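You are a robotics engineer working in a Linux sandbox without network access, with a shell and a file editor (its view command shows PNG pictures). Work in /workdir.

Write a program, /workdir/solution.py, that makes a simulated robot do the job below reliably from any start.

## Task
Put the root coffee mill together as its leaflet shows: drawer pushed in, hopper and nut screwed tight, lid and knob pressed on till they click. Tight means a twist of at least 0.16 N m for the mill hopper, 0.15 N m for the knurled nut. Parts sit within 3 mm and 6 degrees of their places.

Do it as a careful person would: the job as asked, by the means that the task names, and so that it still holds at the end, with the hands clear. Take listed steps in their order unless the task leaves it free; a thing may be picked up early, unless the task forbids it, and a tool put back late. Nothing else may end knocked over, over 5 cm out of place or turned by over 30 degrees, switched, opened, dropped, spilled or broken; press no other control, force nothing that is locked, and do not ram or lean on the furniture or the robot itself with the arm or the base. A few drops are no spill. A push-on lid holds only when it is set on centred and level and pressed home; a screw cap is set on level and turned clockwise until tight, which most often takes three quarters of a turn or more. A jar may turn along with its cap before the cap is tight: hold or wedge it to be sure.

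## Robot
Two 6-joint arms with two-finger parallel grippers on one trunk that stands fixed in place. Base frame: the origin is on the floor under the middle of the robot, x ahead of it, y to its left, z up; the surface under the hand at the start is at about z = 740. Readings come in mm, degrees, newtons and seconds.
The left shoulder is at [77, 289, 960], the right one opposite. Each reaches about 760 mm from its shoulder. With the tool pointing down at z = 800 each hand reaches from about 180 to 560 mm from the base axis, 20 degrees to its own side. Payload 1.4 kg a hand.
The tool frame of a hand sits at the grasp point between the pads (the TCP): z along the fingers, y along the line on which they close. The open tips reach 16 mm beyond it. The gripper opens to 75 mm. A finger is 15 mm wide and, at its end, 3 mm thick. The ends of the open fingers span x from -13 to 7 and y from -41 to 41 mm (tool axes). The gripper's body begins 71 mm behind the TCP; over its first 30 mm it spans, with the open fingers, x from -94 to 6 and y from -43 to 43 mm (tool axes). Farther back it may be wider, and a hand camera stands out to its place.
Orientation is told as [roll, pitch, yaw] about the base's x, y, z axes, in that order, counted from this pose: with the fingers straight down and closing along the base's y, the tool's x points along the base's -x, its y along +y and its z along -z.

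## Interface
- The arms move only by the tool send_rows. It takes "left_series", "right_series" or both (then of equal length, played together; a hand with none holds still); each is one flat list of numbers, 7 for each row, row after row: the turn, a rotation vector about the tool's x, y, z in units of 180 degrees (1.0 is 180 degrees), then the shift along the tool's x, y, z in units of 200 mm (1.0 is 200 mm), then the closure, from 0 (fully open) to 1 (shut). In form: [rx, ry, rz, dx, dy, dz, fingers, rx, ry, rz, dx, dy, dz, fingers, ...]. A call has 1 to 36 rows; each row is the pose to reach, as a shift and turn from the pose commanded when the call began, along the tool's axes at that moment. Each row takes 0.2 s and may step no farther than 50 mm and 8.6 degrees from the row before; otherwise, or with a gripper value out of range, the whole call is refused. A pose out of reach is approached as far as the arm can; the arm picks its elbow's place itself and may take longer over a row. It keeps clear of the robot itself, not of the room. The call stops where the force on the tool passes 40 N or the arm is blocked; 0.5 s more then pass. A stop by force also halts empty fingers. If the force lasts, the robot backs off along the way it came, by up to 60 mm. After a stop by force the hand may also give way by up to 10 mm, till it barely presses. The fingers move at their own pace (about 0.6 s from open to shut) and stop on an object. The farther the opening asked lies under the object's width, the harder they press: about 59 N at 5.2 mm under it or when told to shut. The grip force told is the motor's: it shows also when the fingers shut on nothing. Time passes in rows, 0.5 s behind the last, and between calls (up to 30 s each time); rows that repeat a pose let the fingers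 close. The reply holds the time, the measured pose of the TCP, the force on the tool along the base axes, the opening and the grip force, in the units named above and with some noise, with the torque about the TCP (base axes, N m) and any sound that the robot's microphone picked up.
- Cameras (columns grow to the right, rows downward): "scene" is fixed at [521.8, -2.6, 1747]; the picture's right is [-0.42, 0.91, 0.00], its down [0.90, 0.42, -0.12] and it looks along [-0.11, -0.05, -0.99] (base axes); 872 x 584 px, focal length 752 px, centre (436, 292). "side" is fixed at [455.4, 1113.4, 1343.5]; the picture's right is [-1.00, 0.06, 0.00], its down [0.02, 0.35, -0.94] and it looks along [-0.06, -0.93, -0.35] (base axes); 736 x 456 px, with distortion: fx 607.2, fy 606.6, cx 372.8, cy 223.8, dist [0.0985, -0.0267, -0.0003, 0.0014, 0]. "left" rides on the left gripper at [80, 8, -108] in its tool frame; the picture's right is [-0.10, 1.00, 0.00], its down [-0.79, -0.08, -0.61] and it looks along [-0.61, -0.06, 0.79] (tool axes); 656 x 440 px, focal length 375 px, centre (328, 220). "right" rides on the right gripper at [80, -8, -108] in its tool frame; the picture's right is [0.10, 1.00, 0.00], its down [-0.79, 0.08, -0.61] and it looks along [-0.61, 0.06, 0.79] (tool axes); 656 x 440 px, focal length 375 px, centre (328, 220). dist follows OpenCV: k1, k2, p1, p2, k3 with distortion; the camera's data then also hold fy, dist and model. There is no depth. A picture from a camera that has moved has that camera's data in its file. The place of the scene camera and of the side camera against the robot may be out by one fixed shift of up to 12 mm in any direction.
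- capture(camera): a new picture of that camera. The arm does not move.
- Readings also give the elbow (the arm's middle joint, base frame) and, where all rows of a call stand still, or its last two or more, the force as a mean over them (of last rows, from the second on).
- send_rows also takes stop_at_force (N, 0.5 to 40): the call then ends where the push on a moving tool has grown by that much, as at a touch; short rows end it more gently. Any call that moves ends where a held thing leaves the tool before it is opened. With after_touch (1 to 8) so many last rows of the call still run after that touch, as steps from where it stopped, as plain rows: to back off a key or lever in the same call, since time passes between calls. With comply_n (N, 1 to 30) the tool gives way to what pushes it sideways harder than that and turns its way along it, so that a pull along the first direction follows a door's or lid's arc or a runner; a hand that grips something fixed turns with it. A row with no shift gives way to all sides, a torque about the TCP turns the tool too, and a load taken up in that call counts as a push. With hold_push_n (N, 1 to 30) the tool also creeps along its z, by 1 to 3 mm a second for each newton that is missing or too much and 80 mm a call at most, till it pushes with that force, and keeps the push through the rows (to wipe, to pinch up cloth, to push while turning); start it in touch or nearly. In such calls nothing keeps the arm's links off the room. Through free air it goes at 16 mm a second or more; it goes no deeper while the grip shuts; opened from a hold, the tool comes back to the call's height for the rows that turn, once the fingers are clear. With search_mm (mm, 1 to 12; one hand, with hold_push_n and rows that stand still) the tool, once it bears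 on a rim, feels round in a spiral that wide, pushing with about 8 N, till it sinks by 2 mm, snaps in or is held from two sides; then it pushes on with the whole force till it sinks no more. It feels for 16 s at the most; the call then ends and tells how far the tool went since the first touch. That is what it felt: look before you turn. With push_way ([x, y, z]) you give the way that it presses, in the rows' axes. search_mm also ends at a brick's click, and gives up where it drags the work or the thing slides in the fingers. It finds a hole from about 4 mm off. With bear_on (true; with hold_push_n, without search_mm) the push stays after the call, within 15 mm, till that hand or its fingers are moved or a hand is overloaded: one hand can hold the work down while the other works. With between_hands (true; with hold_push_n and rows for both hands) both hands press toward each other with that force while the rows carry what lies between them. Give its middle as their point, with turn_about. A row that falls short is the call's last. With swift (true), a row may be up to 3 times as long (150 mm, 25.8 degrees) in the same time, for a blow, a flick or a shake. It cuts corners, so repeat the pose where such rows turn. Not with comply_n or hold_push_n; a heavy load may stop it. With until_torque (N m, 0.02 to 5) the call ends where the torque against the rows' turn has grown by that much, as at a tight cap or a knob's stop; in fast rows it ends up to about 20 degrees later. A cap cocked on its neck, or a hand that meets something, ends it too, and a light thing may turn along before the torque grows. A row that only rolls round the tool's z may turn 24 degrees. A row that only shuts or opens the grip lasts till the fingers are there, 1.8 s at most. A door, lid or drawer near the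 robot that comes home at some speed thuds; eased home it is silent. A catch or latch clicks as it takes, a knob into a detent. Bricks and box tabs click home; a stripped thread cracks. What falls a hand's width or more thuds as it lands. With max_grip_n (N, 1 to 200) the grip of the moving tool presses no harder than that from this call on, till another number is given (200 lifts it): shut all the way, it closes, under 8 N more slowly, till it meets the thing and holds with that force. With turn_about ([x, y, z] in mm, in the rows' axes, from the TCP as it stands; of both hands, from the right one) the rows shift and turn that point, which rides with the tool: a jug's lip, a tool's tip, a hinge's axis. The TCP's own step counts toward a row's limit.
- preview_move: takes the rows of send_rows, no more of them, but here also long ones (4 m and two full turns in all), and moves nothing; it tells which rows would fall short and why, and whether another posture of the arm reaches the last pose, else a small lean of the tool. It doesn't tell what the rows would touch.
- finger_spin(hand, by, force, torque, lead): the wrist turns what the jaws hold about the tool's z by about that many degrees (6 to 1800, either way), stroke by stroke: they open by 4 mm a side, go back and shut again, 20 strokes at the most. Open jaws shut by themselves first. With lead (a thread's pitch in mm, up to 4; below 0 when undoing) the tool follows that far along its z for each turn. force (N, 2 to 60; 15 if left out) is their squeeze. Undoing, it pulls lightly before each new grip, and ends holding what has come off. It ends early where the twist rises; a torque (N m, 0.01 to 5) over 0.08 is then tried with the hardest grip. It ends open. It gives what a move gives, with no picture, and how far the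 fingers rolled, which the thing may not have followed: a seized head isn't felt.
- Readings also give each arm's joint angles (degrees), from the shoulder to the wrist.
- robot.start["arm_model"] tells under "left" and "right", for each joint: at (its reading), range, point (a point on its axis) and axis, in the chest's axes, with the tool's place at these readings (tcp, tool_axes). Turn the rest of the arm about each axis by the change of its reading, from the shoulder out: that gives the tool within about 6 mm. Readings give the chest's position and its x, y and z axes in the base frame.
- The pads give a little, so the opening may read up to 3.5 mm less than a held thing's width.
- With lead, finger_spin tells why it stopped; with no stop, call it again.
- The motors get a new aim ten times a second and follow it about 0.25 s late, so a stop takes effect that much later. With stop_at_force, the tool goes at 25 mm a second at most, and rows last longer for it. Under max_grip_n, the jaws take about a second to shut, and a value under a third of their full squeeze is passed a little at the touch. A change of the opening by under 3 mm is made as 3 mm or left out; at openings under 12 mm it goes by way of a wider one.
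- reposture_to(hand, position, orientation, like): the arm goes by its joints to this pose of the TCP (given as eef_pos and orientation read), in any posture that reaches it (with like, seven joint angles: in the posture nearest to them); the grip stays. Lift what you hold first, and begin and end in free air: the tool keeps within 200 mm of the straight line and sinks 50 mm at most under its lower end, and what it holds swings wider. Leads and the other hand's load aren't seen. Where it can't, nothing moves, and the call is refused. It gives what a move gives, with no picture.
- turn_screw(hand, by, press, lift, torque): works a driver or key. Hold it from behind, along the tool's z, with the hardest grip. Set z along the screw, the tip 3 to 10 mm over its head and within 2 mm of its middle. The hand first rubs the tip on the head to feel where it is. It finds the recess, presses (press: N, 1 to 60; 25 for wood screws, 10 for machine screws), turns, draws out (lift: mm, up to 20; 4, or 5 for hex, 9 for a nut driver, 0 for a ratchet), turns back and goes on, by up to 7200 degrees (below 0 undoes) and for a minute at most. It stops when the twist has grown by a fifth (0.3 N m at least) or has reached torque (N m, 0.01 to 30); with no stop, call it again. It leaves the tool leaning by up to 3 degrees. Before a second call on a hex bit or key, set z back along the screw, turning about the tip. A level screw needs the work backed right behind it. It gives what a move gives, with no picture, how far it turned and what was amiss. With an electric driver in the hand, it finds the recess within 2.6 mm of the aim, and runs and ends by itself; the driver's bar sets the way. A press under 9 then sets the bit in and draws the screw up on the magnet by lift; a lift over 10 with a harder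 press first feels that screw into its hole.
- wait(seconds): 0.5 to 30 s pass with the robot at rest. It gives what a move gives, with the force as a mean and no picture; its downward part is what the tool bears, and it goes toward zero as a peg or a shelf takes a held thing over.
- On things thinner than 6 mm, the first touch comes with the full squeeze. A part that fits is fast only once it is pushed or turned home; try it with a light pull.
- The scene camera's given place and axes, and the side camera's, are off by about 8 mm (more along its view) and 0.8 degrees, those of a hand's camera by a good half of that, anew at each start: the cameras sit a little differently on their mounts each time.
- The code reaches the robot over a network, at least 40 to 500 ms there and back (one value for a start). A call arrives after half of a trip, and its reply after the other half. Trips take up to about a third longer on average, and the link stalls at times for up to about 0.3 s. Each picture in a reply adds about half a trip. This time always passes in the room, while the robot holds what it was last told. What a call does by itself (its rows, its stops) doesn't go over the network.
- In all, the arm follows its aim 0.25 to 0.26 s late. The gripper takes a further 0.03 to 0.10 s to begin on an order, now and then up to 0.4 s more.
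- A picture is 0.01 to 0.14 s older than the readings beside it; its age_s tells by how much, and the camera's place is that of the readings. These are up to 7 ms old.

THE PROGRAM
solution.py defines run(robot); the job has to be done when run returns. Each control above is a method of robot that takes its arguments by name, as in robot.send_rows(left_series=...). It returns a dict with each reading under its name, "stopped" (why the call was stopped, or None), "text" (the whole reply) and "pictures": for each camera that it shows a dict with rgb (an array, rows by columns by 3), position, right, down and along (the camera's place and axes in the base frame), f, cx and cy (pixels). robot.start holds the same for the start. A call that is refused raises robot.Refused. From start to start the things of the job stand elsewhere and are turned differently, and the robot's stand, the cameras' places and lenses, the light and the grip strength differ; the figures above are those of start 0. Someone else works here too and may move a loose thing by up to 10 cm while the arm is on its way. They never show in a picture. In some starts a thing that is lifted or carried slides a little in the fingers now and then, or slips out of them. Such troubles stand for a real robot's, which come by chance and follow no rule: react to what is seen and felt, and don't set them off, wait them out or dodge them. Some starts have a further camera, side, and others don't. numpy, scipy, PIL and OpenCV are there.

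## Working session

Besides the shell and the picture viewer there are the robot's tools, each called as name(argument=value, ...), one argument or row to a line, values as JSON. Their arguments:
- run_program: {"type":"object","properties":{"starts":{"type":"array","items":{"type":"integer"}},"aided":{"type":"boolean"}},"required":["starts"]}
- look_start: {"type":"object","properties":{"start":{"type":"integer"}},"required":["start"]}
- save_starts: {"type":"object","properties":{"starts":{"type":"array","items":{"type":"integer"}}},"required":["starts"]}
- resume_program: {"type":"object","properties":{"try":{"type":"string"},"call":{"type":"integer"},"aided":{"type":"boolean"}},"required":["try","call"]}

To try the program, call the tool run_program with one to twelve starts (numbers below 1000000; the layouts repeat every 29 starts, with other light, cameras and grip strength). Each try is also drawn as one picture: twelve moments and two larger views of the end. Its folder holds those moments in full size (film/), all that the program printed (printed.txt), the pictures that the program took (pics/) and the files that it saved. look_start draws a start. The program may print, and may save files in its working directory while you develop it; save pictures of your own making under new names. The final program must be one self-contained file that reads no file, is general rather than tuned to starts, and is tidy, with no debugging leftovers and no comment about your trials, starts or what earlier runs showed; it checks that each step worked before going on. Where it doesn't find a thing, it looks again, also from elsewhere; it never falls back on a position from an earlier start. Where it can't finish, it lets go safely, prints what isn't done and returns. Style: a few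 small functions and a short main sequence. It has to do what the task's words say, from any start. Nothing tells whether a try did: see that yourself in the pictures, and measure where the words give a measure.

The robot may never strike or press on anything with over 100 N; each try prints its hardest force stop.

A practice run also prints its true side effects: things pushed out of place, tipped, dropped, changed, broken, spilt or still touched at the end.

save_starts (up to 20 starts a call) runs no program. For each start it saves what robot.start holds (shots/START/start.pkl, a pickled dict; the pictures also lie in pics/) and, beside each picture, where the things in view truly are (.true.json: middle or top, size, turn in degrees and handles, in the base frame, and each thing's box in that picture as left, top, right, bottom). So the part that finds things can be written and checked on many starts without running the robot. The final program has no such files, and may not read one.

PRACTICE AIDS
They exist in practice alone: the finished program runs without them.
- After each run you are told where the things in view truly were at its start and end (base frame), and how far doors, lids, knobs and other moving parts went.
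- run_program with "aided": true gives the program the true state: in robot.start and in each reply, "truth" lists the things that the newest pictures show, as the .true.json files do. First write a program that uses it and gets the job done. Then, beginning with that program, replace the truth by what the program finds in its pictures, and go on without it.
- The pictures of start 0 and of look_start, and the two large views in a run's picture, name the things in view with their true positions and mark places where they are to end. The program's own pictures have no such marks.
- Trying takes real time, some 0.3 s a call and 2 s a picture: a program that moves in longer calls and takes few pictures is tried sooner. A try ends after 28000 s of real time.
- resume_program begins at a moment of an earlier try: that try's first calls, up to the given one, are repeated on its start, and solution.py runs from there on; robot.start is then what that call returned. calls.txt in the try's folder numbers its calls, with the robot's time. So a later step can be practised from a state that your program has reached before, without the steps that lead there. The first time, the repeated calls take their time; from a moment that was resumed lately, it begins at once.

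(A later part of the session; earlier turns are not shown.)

```bash
cd /workdir; wc -l src/*.py; cat src/8_job.py
```

```text
   139 src/1_geometry.py
   212 src/2_shapes.py
   260 src/3_vision.py
   244 src/4_arm.py
   279 src/5_bench.py
   456 src/6_plan.py
   391 src/7_hands.py
   397 src/8_job.py
  2378 total


# ---------------------------------------------------------------- the steps of the job

# Heights over the table at which a part can catch on its way down, and last the one at which it rests.
LEDGES = {'spindle': (80, 64.2), 'burr': (88, 82), 'hopper': (86.5,), 'lid': (167.7, 163, 154.9, 148.8, 126.5),
          'spacer': (167.7, 159.6, 153.5, 142.7), 'crank': (167.7, 159.6, 152.8), 'nut': (167,), 'knob': (178.5, 164.5)}
# Where to try next when it has caught: along and across the line of sight, and turned.
SEEKING = [(0, 0, 0), (0, 0, 0), (1, 0, 5), (-1, 0, -5), (0, 1, 0), (0, -1, 0), (2, 0, 10), (-2, 0, -10),
           (1, 1, 5), (-1, -1, -5), (1, -1, 0), (-1, 1, 0)]
SPINDLE_TOP = [Round('steel', (80, 89.3), (6, 6), 't')] + SHAPES['spindle'][3:]
SNUG, TIGHT = 0.2, 0.26    # N m beyond the wrist's own friction
SQUEEZE = {'hopper': 20, 'nut': 200}


def at_height(pose, height):
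    return shift(z=TABLE + height - pose[2, 3]) @ pose


def fetch(hands, name):
    """Takes a part and brings it before its seat, having set aside what is in the way."""
    for _ in range(12):
        hands.clear_doubts(name)
        carry = hands.planner.next_carry(name)
        hands.use(carry.arm)
        if not (hands.inspect(carry.name) and hands.descend(carry)):
            continue
        if not carry.hold.opening:
            hands.drag(carry)
            continue
        hands.take(carry)
        if carry.fits:
            return hands.carry_to(shift_by(hands.planner.seats(name)[1]) @ carry.goal)
        hands.put_down(carry.goal)
    raise Trouble(f'the way for the {name} could not be cleared')


def sink(hands, aim, ledges):
    """Lowers the held part past ledge after ledge, leaning on it where it catches. Gives its height in the end."""
    for ledge in ledges:
        passed = ledge + 4 if ledge == ledges[-1] else ledge - 2.5
        height = (hands.arm.pose @ hands.in_hand)[2, 3] - TABLE
        if height > passed or ledge == ledges[-1]:
            hands.arm.move(at_height(aim, ledge - 5), hands.in_hand, speed=2.5, free=False)
            height = hands.locate()[2, 3]
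        if height > passed:
            hands.arm.lean(-6 * UP, hands.in_hand)
            height = hands.locate()[2, 3]
        if height > passed:
            break
    return height


def lower(hands, name):
    """Lets the held part down onto its seat; where it catches, lifts it and tries a little aside."""
    arm, ledges, beyond = hands.arm, np.array(LEDGES[name]), 0.0

    def goal():
        return upright(*hands.bench.home(name)[:3, 3], yaw_of(hands.carry.goal))

    if name == 'knob':
        hands.see_fitted('crank')
    height = hands.locate()[2, 3]
    for level in (OVER_SPINDLE - 3, ledges[0] + 12):
        if height > level + 2 and level > ledges[0] + 10:
            hands.line_up(at_height(goal(), level), (2.5, 5, 2))
    for along, across, turn in SEEKING:
        ledges = ledges[min((ledges > height + 2.5).sum(), len(ledges) - 1):]
        outside = ledges[0] == LEDGES[name][0]
        sight = goal()[:3, 3] - (arm.pose @ arm.mount)[:3, 3]
        step, turn = (1.7, 0) if outside else (0.9, turn * (name == 'crank'))
        aside = apply(spin('z', bearing(sight)), [(step * along - beyond, step * across, 0)])[0]
        aim = shift_by(aside) @ goal() @ spin('z', turn)
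        hands.line_up(at_height(aim, ledges[0] + 7), (0.9, 4, 1.2), free=outside)
        height = sink(hands, aim, ledges)
        if height < min(ledges[-1] + 4, ledges[-2:].mean() if len(ledges) > 1 else np.inf):
            return
        if abs(height - LEDGES[name][0]) < 2.5:
            beyond = np.clip(0.7 * (height - ledges[0]) * norm(sight[:2]) / max(-sight[2], 50), -1.5, 1.5)
        arm.move(at_height(aim, ARRIVAL[name] if name == 'knob' else height + 7), hands.in_hand, speed=4)
        if name == 'knob':
            hands.see_fitted('crank')
            height = ARRIVAL[name]
    raise Trouble(f'the {name} does not go on')


def leave(hands, name):
    """Lets a part go on the mill and lifts the hand off it."""
    if hands.held:
        pose = hands.bench.fitted[name] = hands.release()
        if name != 'drawer':
            pose[:2, 3] = hands.bench.home(name)[:2, 3]
    hands.arm.lift(35)


def check(hands, name):
    """Looks whether a part is home, from up to three places. A click counts unless the pictures gainsay it."""
    bench, home, seen = hands.bench, hands.bench.home(name), False
    target = home[:3, 3] + corners_of(SHAPES[name])[:, 2].max() * UP + (name == 'drawer') * 33 * home[:3, 0]
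    for side in (None, 0, 40):
        if hands.see_fitted(name, None if side is None else hands.look_at(target, 160, [name], side)):
            seen, pose = True, bench.fitted[name]
            miss = abs(pose[2, 3] - home[2, 3]) - 1.5 if name in hands.clicked else norm(pose[:3, 3] - home[:3, 3])
            if miss < (2 if side is None else 2.5) and tilt_of(pose) < (12 if name == 'crank' else 5):
                if name != 'crank':
                    bench.fitted[name] = upright(*home[:3, 3], yaw_of(home if name == 'drawer' else pose))
                return
    if not seen and name in hands.clicked:
        return
    if not seen and hands.seek(name):
        del bench.fitted[name]
    hands.clicked.discard(name)
    raise Trouble(f'the {name} is not home')


def reach(hands, name, tool, hold):
    """Brings the open hand around a part on the mill; tool is the TCP pose from its base, in the room's axes."""
    arm, fitted = hands.arm, hands.bench.fitted
    arm.set_gap(hold.opening)
    hands.travel(shift_by(fitted[name][:3, 3] + 25 * UP) @ tool)
    hands.see_fitted(name)
    arm.move(shift_by(fitted[name][:3, 3]) @ tool)
    hands.see_fitted(name)
    arm.settle(shift_by(fitted[name][:3, 3]) @ tool, (2, 2.5, 2))


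def bring(hands, name):
    """Has a part in hand on its seat: fetches it, or takes hold again where an earlier go left it."""
    bench = hands.bench
    if name in bench.fitted:
        carry = hands.planner.regrip(name)
        hands.use(carry.arm)
        reach(hands, name, spin('z', yaw_of(carry.goal)) @ carry.tool, carry.hold)
        hands.hold(carry, upright(*bench.fitted[name][:3, 3], yaw_of(carry.goal)))
        del bench.fitted[name]
    else:
        fetch(hands, name)
    lower(hands, name)


def set_on(hands, name):
    bring(hands, name)
    leave(hands, name)
    check(hands, name)


def read_square(hands, name):
    """Finds how the spindle's square is turned, from three sides."""
    pose, scores = hands.bench.fitted[name], 0
    hands.use(hands.planner.nearest_arm(pose[:3, 3]))
    options = pose @ yaws(90, 5)
    for side in (-45, 0, 45):
        view = hands.look_at(pose[:3, 3] + 93 * UP, 130, [name], side)
        fits = [fit(view, SPINDLE_TOP, option, spread(0.7, 0.7, 0.7, 0.05, 0.05, 1)) for option in options]
        scores += np.array([(found.support - 0.2) * found.count for found in fits])
    hands.bench.fitted[name] = options[np.argmax(2 * scores + np.roll(scores, 1) + np.roll(scores, -1))]


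def set_crank(hands, name):
    if name not in hands.bench.fitted:
        read_square(hands, 'spindle')
    set_on(hands, name)


def press(hands, name):
    """Presses the held part down and eases off, harder each time; gives up where it yields without a click."""
    arm, clicks = hands.arm, hands.arm.clicks
    arm.relax()
    rest, place, newton, eased = arm.command, arm.pose @ hands.in_hand, arm.preload(-UP, hands.in_hand), 0
    for force in (4, 8, 14, 20, 25, 30, 35, 40, 45):
        forces, eased = np.interp(range(1, 29), (0, 17, 19, 28), (eased, force, force, min(force, 8))), min(force, 8)
        if arm.play(rest + np.outer(forces, newton)):
            return
        if arm.clicks > clicks or norm(difference(arm.pose @ hands.in_hand, place)[:3]) > 11:
            break
    arm.play(np.linspace(arm.command, rest, 5)[1:])


def press_on(hands, name):
    """Sets a part on and presses it till it clicks."""
    if name not in hands.clicked:
        clicks = hands.arm.clicks
        bring(hands, name)
        if hands.arm.clicks == clicks:
            press(hands, name)
        if hands.arm.clicks == clicks:
            raise Trouble(f'the {name} does not click')
        hands.clicked.add(name)
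        leave(hands, name)
    if name == 'knob':
        hands.see_crank()
    check(hands, name)


def enter(hands, goal):
    """Brings the drawer's back end into the mill; where it strikes the front, slides it to and fro there."""
    mill = hands.bench.mill
    goal = inv(mill) @ goal
    for up in (0.5, 0.5, 2.5, -1.5):
        hands.line_up(mill @ shift(52, 0, up) @ goal, (1.2, 1.5, 0.8))
        for across in (0, 3.5, -3.5, 7, -7):
            hands.arm.move(mill @ shift(36, across, up) @ goal, hands.in_hand, speed=3, free=False)
            if (hands.locate() - goal)[0, 3] < 41:
                return
    raise Trouble('the drawer does not go in')


def push_home(hands, name):
    """Pushes the drawer with the fingertips; where it jams, lets go and pushes again."""
    bench, home, out = hands.bench, hands.bench.home(name), hands.bench.mill[:3, 0]
    (arm, tool), left = hands.planner.drawer_push(), (bench.fitted[name] - home)[:3, 3] @ out
    hands.use(arm)
    arm.set_gap(30)
    hands.travel(shift_by((left + 16) * out) @ tool)
    for _ in range(4):
        hands.see_mill(arm.look(), unsure=[name])
        arm.settle(shift_by((left + 12) * out) @ tool, (3, 3, 3))
        arm.move(shift_by(-2 * out) @ tool, speed=4, free=False)
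        rest = arm.command
        arm.play(np.linspace(rest, rest + arm.preload(-7 * out, FINGERTIP), 7)[1:])
        miss = ((arm.pose - tool) @ FINGERTIP)[:3, 3]
        left = max(miss @ out, 0) + max(miss[2] - 5, 0)
        arm.play(np.linspace(arm.command, rest, 5)[1:])
        arm.move(shift_by((left + 22) * out) @ tool)
        bench.fitted[name] = shift_by(left * out) @ home
        if left < 3:
            return


def slide_in(hands, name):
    """Slides the drawer in as far as the grip allows, then pushes it home."""
    front = apply(hands.bench.mill, [(52, 0, 35)])[0]
    if name in hands.bench.fitted:
        hands.see_fitted(name, hands.look_at(front, 170, [name]))
    else:
        fetch(hands, name)
        enter(hands, hands.carry.goal)
        hands.arm.move(shift(z=-1.5) @ hands.carry.goal, hands.in_hand, speed=5, free=False)
        hands.locate()
        leave(hands, name)
    push_home(hands, name)
    hands.travel(hands.planner.viewpoint(hands.arm, front, 170, [name]))
    check(hands, name)


def turning(hands, angle, step):
    """Commands that turn the hand about the spindle, bearing lightly down."""
    arm = hands.arm
    turns = hands.bench.about_axis(np.linspace(0, angle, int(abs(angle) / step) + 2)[1:])
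    path = arm.joints_for(turns @ arm.pose)
    return path + sag(path) + arm.preload(-4 * UP)


def twist(hands, angle):
    """Turns what the fingers hold; tells whether its resistance ended the stroke."""
    aims = turning(hands, angle, 5)
    return bool(hands.arm.play([*aims, aims[-1] - hands.arm.preload(-4 * UP)], until_torque=SNUG))


def pull_tight(hands, angle, friction):
    """Turns on in small steps; tells whether the twist got high enough, three times in a row or once by far."""
    arm, twists, tight = hands.arm, [0, 0], False
    for aim in turning(hands, angle, 3):
        stopped = arm.play([aim])
        twists.append(arm.twist - friction)
        tight = max(np.mean(twists[-3:]), twists[-1] - 0.08) > TIGHT
        if stopped or tight:
            break
    arm.relax()
    return tight


def tighten(hands, name, stroke):
    """Screws a cap down stroke by stroke, and pulls it tight once it resists."""
    arm, hold, bench, home = stroke.arm, HOLDS[name][0], hands.bench, hands.bench.home(name)
    snug, frictions = False, [0.12]
    hands.use(arm)
    reach(hands, name, spin('z', yaw_of(home)) @ stroke.tool, hold)
    for _ in range(int(3600 / stroke.angle)):
        hands.grip(name, hold, SQUEEZE[name])
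        above = bench.fitted[name][2, 3] - home[2, 3]
        tight = snug and pull_tight(hands, -stroke.angle, np.median(frictions))
        snug = not snug and twist(hands, -stroke.angle) and above < 2.5
        if above > 2.5 and not arm.cut_short:
            frictions.append(arm.twist)
        arm.set_gap(hold.opening)
        if tight and above < 1.8:
            return leave(hands, name)
        if bench.guard:
            bench.guard.settle(stroke.stop, (5, 4, 4))
        grip = shift(z=max(above - 1.5, -0.5)) @ home @ stroke.tool
        arm.move(grip, speed=30)
        if not hands.see_fitted(name):
            raise Trouble(f'the {name} is not seen')
        arm.settle(grip, (2.5, 2.3, 3))
    raise Trouble(f'the {name} does not screw down')


def start_thread(hands, name):
    """Sets a cap on and gives it its first part of a turn."""
    if name not in hands.bench.fitted:
        bring(hands, name)
        twist(hands, -FIRST_STROKE)
        leave(hands, name)


def screw_hopper(hands, name):
    start_thread(hands, name)
    tighten(hands, name, hands.planner.stroke(name))
    check(hands, name)


def screw_nut(hands, name):
    """The spindle turns along with the nut, so the other hand stops the crank meanwhile."""
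    start_thread(hands, name)
    hands.see_crank()
    stroke = hands.planner.crank_stop()
    guard, stop = stroke.arm.other, stroke.stop
    hands.use(guard)
    guard.set_gap(0)
    hands.travel(shift(z=30) @ stop)
    hands.see_mill(guard.look(), unsure=[name])
    guard.move(stop)
    hands.see_mill(guard.look(), unsure=[name])
    guard.settle(stop, (3, 3, 3))
    hands.bench.guard = guard
    tighten(hands, name, stroke)
    check(hands, name)
    hands.withdraw()


def turn_crank(hands, direction):
    """Turns the crank by the tight nut to a direction, counted from the leaflet's."""
    hold = HOLDS['nut'][0]
    for _ in range(10):
        angle = wrap(direction - hands.see_crank())
        if abs(angle) < 3:
            return
        stroke = hands.planner.stroke('nut')
        angle = np.clip(angle, -stroke.angle, stroke.angle)
        hands.use(stroke.arm)
        reach(hands, 'nut', spin('z', yaw_of(hands.bench.mill) - (stroke.angle + angle) / 2) @ stroke.tool, hold)
        hands.grip('nut', hold, SQUEEZE['nut'])
        twist(hands, angle)
        hands.arm.set_gap(hold.opening)
        leave(hands, 'nut')
    raise Trouble('the crank does not turn to its place')


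def press_knob(hands, name):
    if name not in hands.bench.fitted:
        hands.clear_doubts(name)
        turn_crank(hands, hands.planner.handy_crank_direction())
    press_on(hands, name)


def aim_crank(hands, name):
    turn_crank(hands, 0)


STEPS = [(slide_in, 'drawer'), (set_on, 'spindle'), (set_on, 'burr'), (screw_hopper, 'hopper'), (press_on, 'lid'),
         (set_on, 'spacer'), (set_crank, 'crank'), (screw_nut, 'nut'), (press_knob, 'knob'), (aim_crank, 'crank')]


def attempt(hands, step, name):
    """Does a step; after a trouble, or a fit or plan with no result, it recovers and tries again. True if done."""
    troubles = Counter()
    while sum(troubles.values()) < 14 and max(troubles.values(), default=0) < 5:
        try:
            if troubles:
                hands.recover()
            step(hands, name)
            return True
        except (Trouble, hands.robot.Refused, ValueError, LookupError) as trouble:
            print(f'Trouble with the {name}: {trouble}')
            troubles[str(trouble)] += 1
            hands.arm.mishaps.append(hands.arm.pose)
    return False


def let_go(hands, _):
    if hands.held:
        hands.recover()
    hands.withdraw()


def run(robot):
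    try:
        hands = Hands(robot)
    except (Trouble, robot.Refused) as trouble:
        print('Nothing is done:', trouble)
        return
    left = list(STEPS)
    while left and attempt(hands, *left[0]):
        del left[0]
    attempt(hands, let_go, 'hands')
    print('Not done: ' + ', '.join(dict.fromkeys(name for _, name in left)) if left else 'The mill is put together.')
```

```bash
cd /workdir; cat src/7_hands.py
```

```text
# ---------------------------------------------------------------- looking, taking and carrying

PARK = {'left': np.array([75.0, -10, 95, 80, 0, 0]), 'right': np.array([-75.0, -10, 95, 80, 0, 0])}
FIXED = spread(0.05, 0.05, 0.05, 0.05, 0.05, 0.05)
FIRM_GRIP, SLID_GRIP = spread(1, 0.5, 1, 0.4, 1.3, 0.4), spread(3, 0.7, 3, 1, 5, 1.5)
ON_MILL = {'drawer': spread(4, 0.5, 0.5, 0.1, 0.1, 0.5), 'crank': spread(0.4, 0.4, 2, 1, 3, 3),
           'spindle': spread(0.5, 0.5, 3, 1, 1, 3), 'knob': spread(2, 2, 3, 1, 1, 0.01)}


class Hands:
    """Both arms at the bench; one works while the other is parked."""

    def __init__(self, robot):
        self.robot, self.arms = robot, [Arm(robot, side) for side in SHOULDER]
        self.arms[0].other, self.arms[1].other = self.arms[::-1]
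        for arm in self.arms:
            arm.calibrate_camera()
            arm.follow([arm.raised(arm.pose, [1070 - arm.pose[2, 3]])[0], PARK[arm.side]], speed=40)
        self.arm, self.clicked = self.arms[0], set()
        self.held = self.carry = self.gripped = self.in_hand = self.origin = None
        overview = self.overview()
        self.bench = Bench(overview, find_mill([overview] + [View(robot.start['pictures'][side]) for side in SHOULDER]))
        self.planner = Planner(self.bench, self.arms)
        for arm in self.arms:
            self.align(arm)

    def travel(self, goal, load=()):
        self.arm.follow(self.planner.route(self.arm, goal, load))

    def park(self):
        if abs(self.arm.q - PARK[self.arm.side]).max() > 8:
            self.travel(self.arm.pose_at(PARK[self.arm.side]))

    def use(self, arm):
        if arm is not self.arm and self.arm is not self.bench.guard:
            self.park()
        self.arm = arm

    def withdraw(self):
        """Parks the working arm, then the one that stands guard."""
        if self.bench.guard:
            self.use(self.bench.guard)
            self.bench.guard = None
        self.park()
        for arm in self.arms:
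            if arm.closure > 0.9:
                arm.set_gap(40)

    def overview(self):
        return View(self.robot.capture(camera='scene')['pictures']['scene'])

    def survey(self):
        self.withdraw()
        self.bench.update(self.overview())

    def look_at(self, target, distance, without=(), side=0):
        """A view of a point with the hand camera; the mill, where it shows, corrects the arm's errors."""
        self.travel(self.planner.viewpoint(self.arm, target, distance, without, side))
        view = self.arm.look()
        self.see_mill(view, unsure=without)
        return view

    def align(self, arm):
        """Lets an arm learn its errors from two views of the mill, and with them where the robot stands."""
        bench, seen = self.bench, 0
        self.use(arm)
        for distance, side in ((300, 0), (200, 0), (300, 30), (200, -30), (250, 60)):
            self.travel(self.planner.viewpoint(arm, bench.mill[:3, 3] + 60 * UP, distance, ['mill'], side))
            seen += self.see_mill_anew(arm.look())
            if seen == 2:
                bench.trunk = shift_by((arm.pose - forward(arm.side, arm.q))[:3, 3]) @ TRUNK_POSE
                return
        raise Trouble(f'the {arm.side} camera does not see the mill')

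    def in_view(self, without):
        """What may hide things from the camera."""
        held = [(SHAPES[self.held], self.arm.pose @ self.in_hand)] if self.held else []
        return held + list(self.bench.things([*without, 'trunk', 'leaflet']).values())

    def see_mill(self, view, guess=None, unsure=()):
        """Corrects the arm's errors by the mill and those of its parts whose place is sure."""
        bench, turning = self.bench, ['knob'] if self.held == 'knob' else ['crank', 'knob']
        sure = [name for name in bench.fitted if name not in (*unsure, *turning)]
        others = self.in_view(['mill', *sure])
        return self.arm.observe(view, bench.assembly(sure), bench.mill, FIXED, others, guess) is not None

    def see_mill_anew(self, view):
        """As see_mill, for an arm that may be far from where it is thought to be: the mill's colours lead to it."""
        mill, others = self.bench.mill, self.in_view(['mill'])
        guesses = [mill] + [likeness(view, MILL_BLOCK, mill @ spin('z', turn), 70, False)[1] for turn in (-6, 0, 6)]
        doubt = self.arm.doubt_of(mill) + FIXED
        return self.see_mill(view, max((fit(view, BODY, guess, doubt, others) for guess in guesses), key=merit).pose)

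    def see_fitted(self, name, view=None):
        """Measures a part on the mill; tells whether it is seen there. The crank may have swung, the drawer stuck."""
        arm, bench = self.arm, self.bench
        if view is None:
            view = arm.look()
            self.see_mill(view, unsure=[name])
        shape, pose, others = SHAPES[name], bench.fitted[name], self.in_view([name])
        if name in KEYED:
            level = upright(*pose[:3, 3], yaw_of(pose))
            turned = [level @ spin('z', turn) @ spin('y', dip) for turn in range(-12, 13, 3) for dip in (-7, 0, 7)]
            options = turned if name == 'crank' else bench.home(name) @ shift(np.arange(0, 37, 2))
            pose = max(options, key=lambda option: confirmed(view, shape, option, others))
        pose = arm.observe(view, shape, pose, ON_MILL.get(name, spread(0.6, 0.6, 3, 1, 1, 0.01)), others)
        if pose is not None:
            bench.fitted[name] = pose
        return pose is not None

    def see_crank(self):
        """Finds with the scene camera how far the crank is turned from the leaflet's direction."""
        bench, riders = self.bench, [name for name in ('crank', 'knob') if name in self.bench.fitted]
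        self.withdraw()
        view, axis = self.overview(), shift_by(bench.home('crank')[:3, 3])
        mill = bench.assembly([name for name in bench.fitted if name not in riders])
        view.pose = bench.mill @ inv(fit(view, mill, bench.mill, spread(2, 2, 1, 0.3, 0.3, 1.5)).pose) @ view.pose
        shape = [Placed(SHAPES[name], inv(HOMES['crank']) @ HOMES[name]) for name in riders]
        others = self.in_view(riders)
        guesses, colours = axis @ yaws(360, 2), view.colours()
        bar = view.pixels(apply(guesses, [(x, y, 7) for x in range(30, 60, 2) for y in (-3, 0, 3)]))
        iron = view.sample(colours['iron'] + colours['dark'], bar).mean(1)
        scores = iron * [confirmed(view, shape, pose, others) for pose in guesses]
        found = max((fit(view, shape, pose, spread(1, 1, 1, 0.5, 2, 2), others)
                     for pose in guesses[np.argsort(-scores)[:3]]), key=merit)
        if found.support < 0.2:
            raise Trouble('the crank is not seen')
        for name in riders:
            bench.fitted[name] = axis @ spin('z', yaw_of(found.pose)) if name == 'crank' else bench.home(name)
        return wrap(yaw_of(found.pose) - yaw_of(bench.mill @ HOMES['crank']))

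    def see_part(self, name, view, radius=0):
        """Measures where a loose part is, seeking it first within the radius; tells whether it is there."""
        bench = self.bench
        shape, pose = SHAPES[name], bench.loose[name]
        in_block, colours = name == 'spindle' and stands(pose), STANDING[name] if stands(pose) else shape
        if in_block:
            shape, pose = BLOCK + [Placed(shape, IN_BLOCK)], upright(*pose[:2, 3], yaw=yaw_of(pose))
        others = self.in_view([name, 'block'] if in_block else [name])
        if radius:
            turns = yaws(PERIOD.get(name) if stands(pose) else None) @ pose
            more = range(-45, 45, 15) if in_block else (0, 180) if len(turns) > 1 else ()
            guesses, middle = [pose], [middle_of(colours)]
            for score, match in search(view, colours, apply(pose, middle)[0], radius, turns)[:1]:
                options = np.array([pose] + [spin('z', turn) @ match for turn in more])
                guesses += list(resting(colours, apply(match, middle)[0], options)) * (score > 0.3)
            found = max((fit(view, shape, guess, on_table(name, guess, 4, 6), others) for guess in guesses), key=merit)
            if len(guesses) == 1 and (found.support < 0.42 or found.count < 60):
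                return False
            pose = found.pose
        elif len(edges_in_view(view, shape, pose, others)) < 40:
            return True
        pose = self.arm.observe(view, shape, pose, on_table(name, pose, 3, 3), others)
        if pose is None or in_block and radius and not holds_spindle(view, pose):
            return False
        bench.put(name, pose)
        return True

    def inspect(self, name):
        """Looks at a loose part from near; tells whether it is about where it was thought to be."""
        bench, before = self.bench, self.bench.loose[name]
        seen = self.see_part(name, self.look_at(centre(name, before) * (1, 1, 0) + (TABLE + 12) * UP, 190, [name]), 40)
        if not seen:
            self.arm.mishaps.append(self.arm.pose)
            self.survey()
            if bench.stayed(name, before):
                bench.doubtful.add(name)
        return seen and bench.stayed(name, before)

    def examine(self, name, guess):
        """Tells from two sides how a doubtful part lies near a guess; True if it is there."""
        bench, place = self.bench, centre(name, guess)
        bench.loose[name] = guess
        self.use(self.planner.nearest_arm(place))
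        self.arm.set_gap(75)
        view = self.look_at(place, 190, [name], -30)
        if name == 'spindle' and stands(guess) and self.see_part(name, view, 40):
            return True
        found = bench.sightings(view, name, place, 40)
        if not found:
            return False
        place = centre(name, found[0])
        options = rank(name, view, likely_stances(name, view, place), self.in_view([name]), 9, name in bench.touched)[:10]
        bench.loose[name] = options[0][1]
        view = self.look_at(place, 190, [name], 30)
        _, pose, support = rank(name, view, options, self.in_view([name]), 3, name in bench.touched)[0]
        colours = likeness(view, SHAPES[name], pose, 2)[0]
        if support < 0.22 or colours < 0.3 or support + colours < 0.7:
            return False
        bench.put(name, pose)
        if name in KEYED and stands(pose):
            self.see_part(name, view, 40)    # tells its two ends apart
        return True

    def sweep(self, name):
        """Where a doubtful part may be: in the scene picture, at its last place, or as the hand cameras see the table."""
        bench, last = self.bench, self.bench.loose.get(name)
        self.survey()
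        if last is not None:
            yield from bench.sightings(bench.overview, name, last[:2, 3], 130)
            yield last
        yield from bench.sightings(bench.overview, name, bench.mill[:2, 3], 440)
        places = bench.hiding_places((bench.mill if last is None else last)[:3, 3])
        for _ in range(8):
            target, places = places[0], places[norm(places - places[0], axis=1) > 40]
            bench.loose.pop(name, None)
            self.use(self.planner.nearest_arm(target))
            with suppress(OutOfReach):
                view = self.look_at(target, 260)
                covered = hidden(places, view.pose[:3, 3], self.in_view([]))
                places = places[~view.sees(places) | covered | (norm(places - target, axis=1) > 130)]
                yield from bench.sightings(view, name, target, 130)
            if not len(places):
                return

    def seek(self, name):
        """Looks for a part on the table; tells whether it is found."""
        bench, tried = self.bench, []
        bench.doubtful.add(name)
        for guess in self.sweep(name):
            if all(norm(centre(name, guess) - place) > 15 for place in tried):
                tried.append(centre(name, guess))
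                with suppress(OutOfReach):
                    if self.examine(name, guess):
                        return True
        bench.loose.pop(name, None)
        bench.doubtful.remove(name)
        return False

    def clear_doubts(self, needed):
        """Seeks the parts that have fallen, were moved or have not been seen."""
        bench = self.bench
        for name in sorted(bench.doubtful | {needed} - set(bench.loose)):
            self.seek(name)
        if needed not in bench.loose:
            raise Trouble(f'the {needed} was not found')

    def fit_held(self, view, in_hand, slack):
        """Fits the held part; slack is how it may have moved, in tool axes."""
        follow = to_vector(inv(in_hand) @ np.array([from_vector(step) for step in np.eye(6)]) @ in_hand).T
        follow[5] *= self.held in KEYED
        doubt = follow @ slack @ follow.T + FIXED
        return fit(view, SHAPES[self.held], self.arm.pose @ in_hand, doubt, self.in_view([])[1:])

    def see_held(self, view):
        """Measures how the part sits in the fingers, where it may have slid or tipped."""
        found, slid = (self.fit_held(view, self.gripped, slack) for slack in (FIRM_GRIP, SLID_GRIP))
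        if max(found.support, slid.support) < 0.45:
            drops = np.arange(3, min(corners_of(SHAPES[self.held])[:, 2].max() - self.carry.hold.tip, 45), 6)
            guesses = [shift(z=10) @ spin('y', tip) @ shift(z=-10) @ self.gripped @ shift(z=-drop)
                       for drop in drops for tip in (-10, 0, 10)]
            slid = max([slid] + [self.fit_held(view, guess, SLID_GRIP) for guess in guesses], key=lambda f: f.support)
        if slid.support > max(found.support / 0.8, found.support + 0.8 / np.sqrt(slid.count + 1), 0.36):
            found, self.gripped = slid, inv(self.arm.pose) @ slid.pose
        if found.support < 0.27:
            raise Trouble(f'the {self.held} has shifted in the fingers')
        self.in_hand = inv(self.arm.pose) @ found.pose

    def grip(self, name, hold, force=200):
        self.arm.set_gap(0, max_grip_n=force)
        if not -5.5 < self.arm.gap - hold.width < (2.5 if hold.fits else 9):
            raise Trouble(f'the fingers missed the {name}')

    def hold(self, carry, pose):
        """Shuts the fingers on a part that is at this pose."""
        self.in_hand = self.gripped = inv(self.arm.pose) @ pose
        self.grip(carry.name, carry.hold)
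        self.held, self.carry = carry.name, carry

    def descend(self, carry):
        """Lowers the hand to a part on the table by sight; tells whether the part is still there."""
        arm, bench, name = self.arm, self.bench, carry.name
        arm.set_gap(carry.hold.opening)
        tool = bench.loose[name] @ carry.tool
        above = np.clip(apply(bench.loose[name], corners_of(SHAPES[name]))[:, 2].max() - tool[2, 3] + 23, 20, 30)
        clear = self.planner.headroom(arm, tool, above)
        self.travel(arm.pose_at(arm.raised(tool, [clear], 0)[0]))
        if clear > above:
            self.see_mill(arm.look())
            arm.lift(above, tool)
        for approach in (lambda goal: arm.move(shift(z=4) @ goal), lambda goal: arm.settle(goal, (1.5, 1.5, 1.5))):
            view = arm.look()
            self.see_mill(view)
            if not self.see_part(name, view):
                arm.lift(clear, tool)
                return False
            approach(bench.loose[name] @ carry.tool)
        bench.doubtful.add(name)
        bench.touched.add(name)
        return True

    def drag(self, carry):
        """Draws a ring along the table by its hole."""
        arm, loose = self.arm, self.bench.loose
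        path = arm.joints_for(shift_by(np.linspace((0, 0, 0), (carry.goal - loose[carry.name])[:3, 3], 20)) @ arm.pose)
        path = np.vstack([path[[0] * 4], path])
        arm.play(path + sag(path) + arm.preload(-7 * UP) + arm.tremor(len(path)) / 2)
        loose[carry.name] = carry.goal
        arm.relax()
        arm.lift(self.planner.headroom(arm, arm.pose, 25))

    def take(self, carry):
        """Grips the part between the fingers and lifts it clear."""
        arm, bench, name = self.arm, self.bench, carry.name
        self.origin = shift_by(carry.hold.aside * arm.pose[:3, 1] * (1, 1, 0)) @ bench.loose[name]
        self.hold(carry, self.origin)
        del bench.loose[name]
        bench.doubtful.remove(name)
        tool = arm.pose
        for _ in range(3):
            missing = self.origin[2, 3] + 25 - (arm.pose @ self.in_hand)[2, 3]
            if missing > 7:
                arm.lift((arm.pose - tool)[2, 3] + missing, tool)
                if carry.fits:
                    self.see_held(arm.look())
        clear = self.planner.headroom(arm, tool, 25)
        if clear > 25:
            arm.lift(max(clear, (arm.pose - tool)[2, 3]), tool)

    def carry_to(self, goal):
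        goal, load = goal @ inv(self.in_hand), apply(self.in_hand, corners_of(SHAPES[self.held]))
        for pose in [*self.planner.stopovers(self.arm, goal, load), goal]:
            self.travel(pose, load)

    def locate(self):
        """Measures the held part against the mill and gives its pose in the mill's frame."""
        view = self.arm.look()
        self.see_mill(view)
        self.see_held(view)
        return inv(self.bench.mill) @ self.arm.pose @ self.in_hand

    def line_up(self, goal, within, free=True):
        """Brings the held part to a pose at the mill, by sight."""
        for _ in range(6 if free else 3):
            self.locate()
            if self.arm.is_at(goal, within, self.in_hand):
                break
            self.arm.move(goal, self.in_hand, free=free)

    def release(self):
        """Opens the fingers and tells where the part was left."""
        pose = self.arm.pose @ self.in_hand
        self.arm.relax()
        self.arm.set_gap(replace(self.carry.hold, aside=0).opening)
        self.held = None
        return pose

    def put_down(self, goal):
        """Leaves the held part on the table; if it was not upright, it has to be sought again."""
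        name, arm, bench = self.held, self.arm, self.bench
        self.carry_to(shift(z=20) @ goal)
        with suppress(Trouble):
            arm.follow(arm.raised(goal @ inv(self.in_hand), np.linspace(16, -2, 5), 0), speed=8, free=False)
        bench.put(name, self.release())
        if tilt_of(goal) > 1 or not stands(self.origin):
            bench.doubtful.add(name)
        arm.lift(25)

    def back_off(self, height):
        """Lifts the hand; where it hangs on something, it first draws it away from the trunk or its camera from the mill."""
        arm = self.arm
        try:
            arm.lift(height)
        except Trouble:
            away = ((arm.pose @ arm.mount) - self.bench.mill)[:3, 3] * (1, 1, 0)
            away = np.array([1, 0, 0]) if arm.pose[0, 3] < 270 else away
            arm.follow([arm.joints_for(shift_by(20 * away / norm(away)) @ arm.pose).clip(*arm.limits)], 8)
            arm.lift(height)

    def recover(self):
        """Puts back what is still held, withdraws and looks anew."""
        arm, bench, name = self.arm, self.bench, self.held
        pose = arm.pose @ self.in_hand if name else None
        if name and arm.gap > 2:
            local = inv(bench.mill) @ pose
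            if name == 'drawer' and local[0, 3] < 105 and abs(local[1, 3]) < 20 and local[2, 3] < 30:
                arm.move(shift(*(108 - local[0, 3]) * bench.mill[:3, 0]) @ arm.pose)
            self.back_off(max(ARRIVAL.get(name, OVER_SPINDLE) - local[2, 3], 5) if norm(local[:2, 3]) < 80 else 25)
            goals = self.origin @ twins(name if stands(self.origin) else 'drawer')
            cost = self.planner.rate_held(name, arm, self.carry.hold, goals @ inv(self.in_hand))
            self.put_down(goals[cost.argmin()])
        else:
            self.held = None
            arm.set_gap(max(min(arm.gap + 14, 75), 75 * (1 - arm.closure)))
            self.back_off(self.planner.headroom(arm, arm.pose, 30))
        if name:
            bench.loose.setdefault(name, resting(SHAPES[name], centre(name, pose), pose))
            bench.doubtful.add(name)
        self.survey()
```

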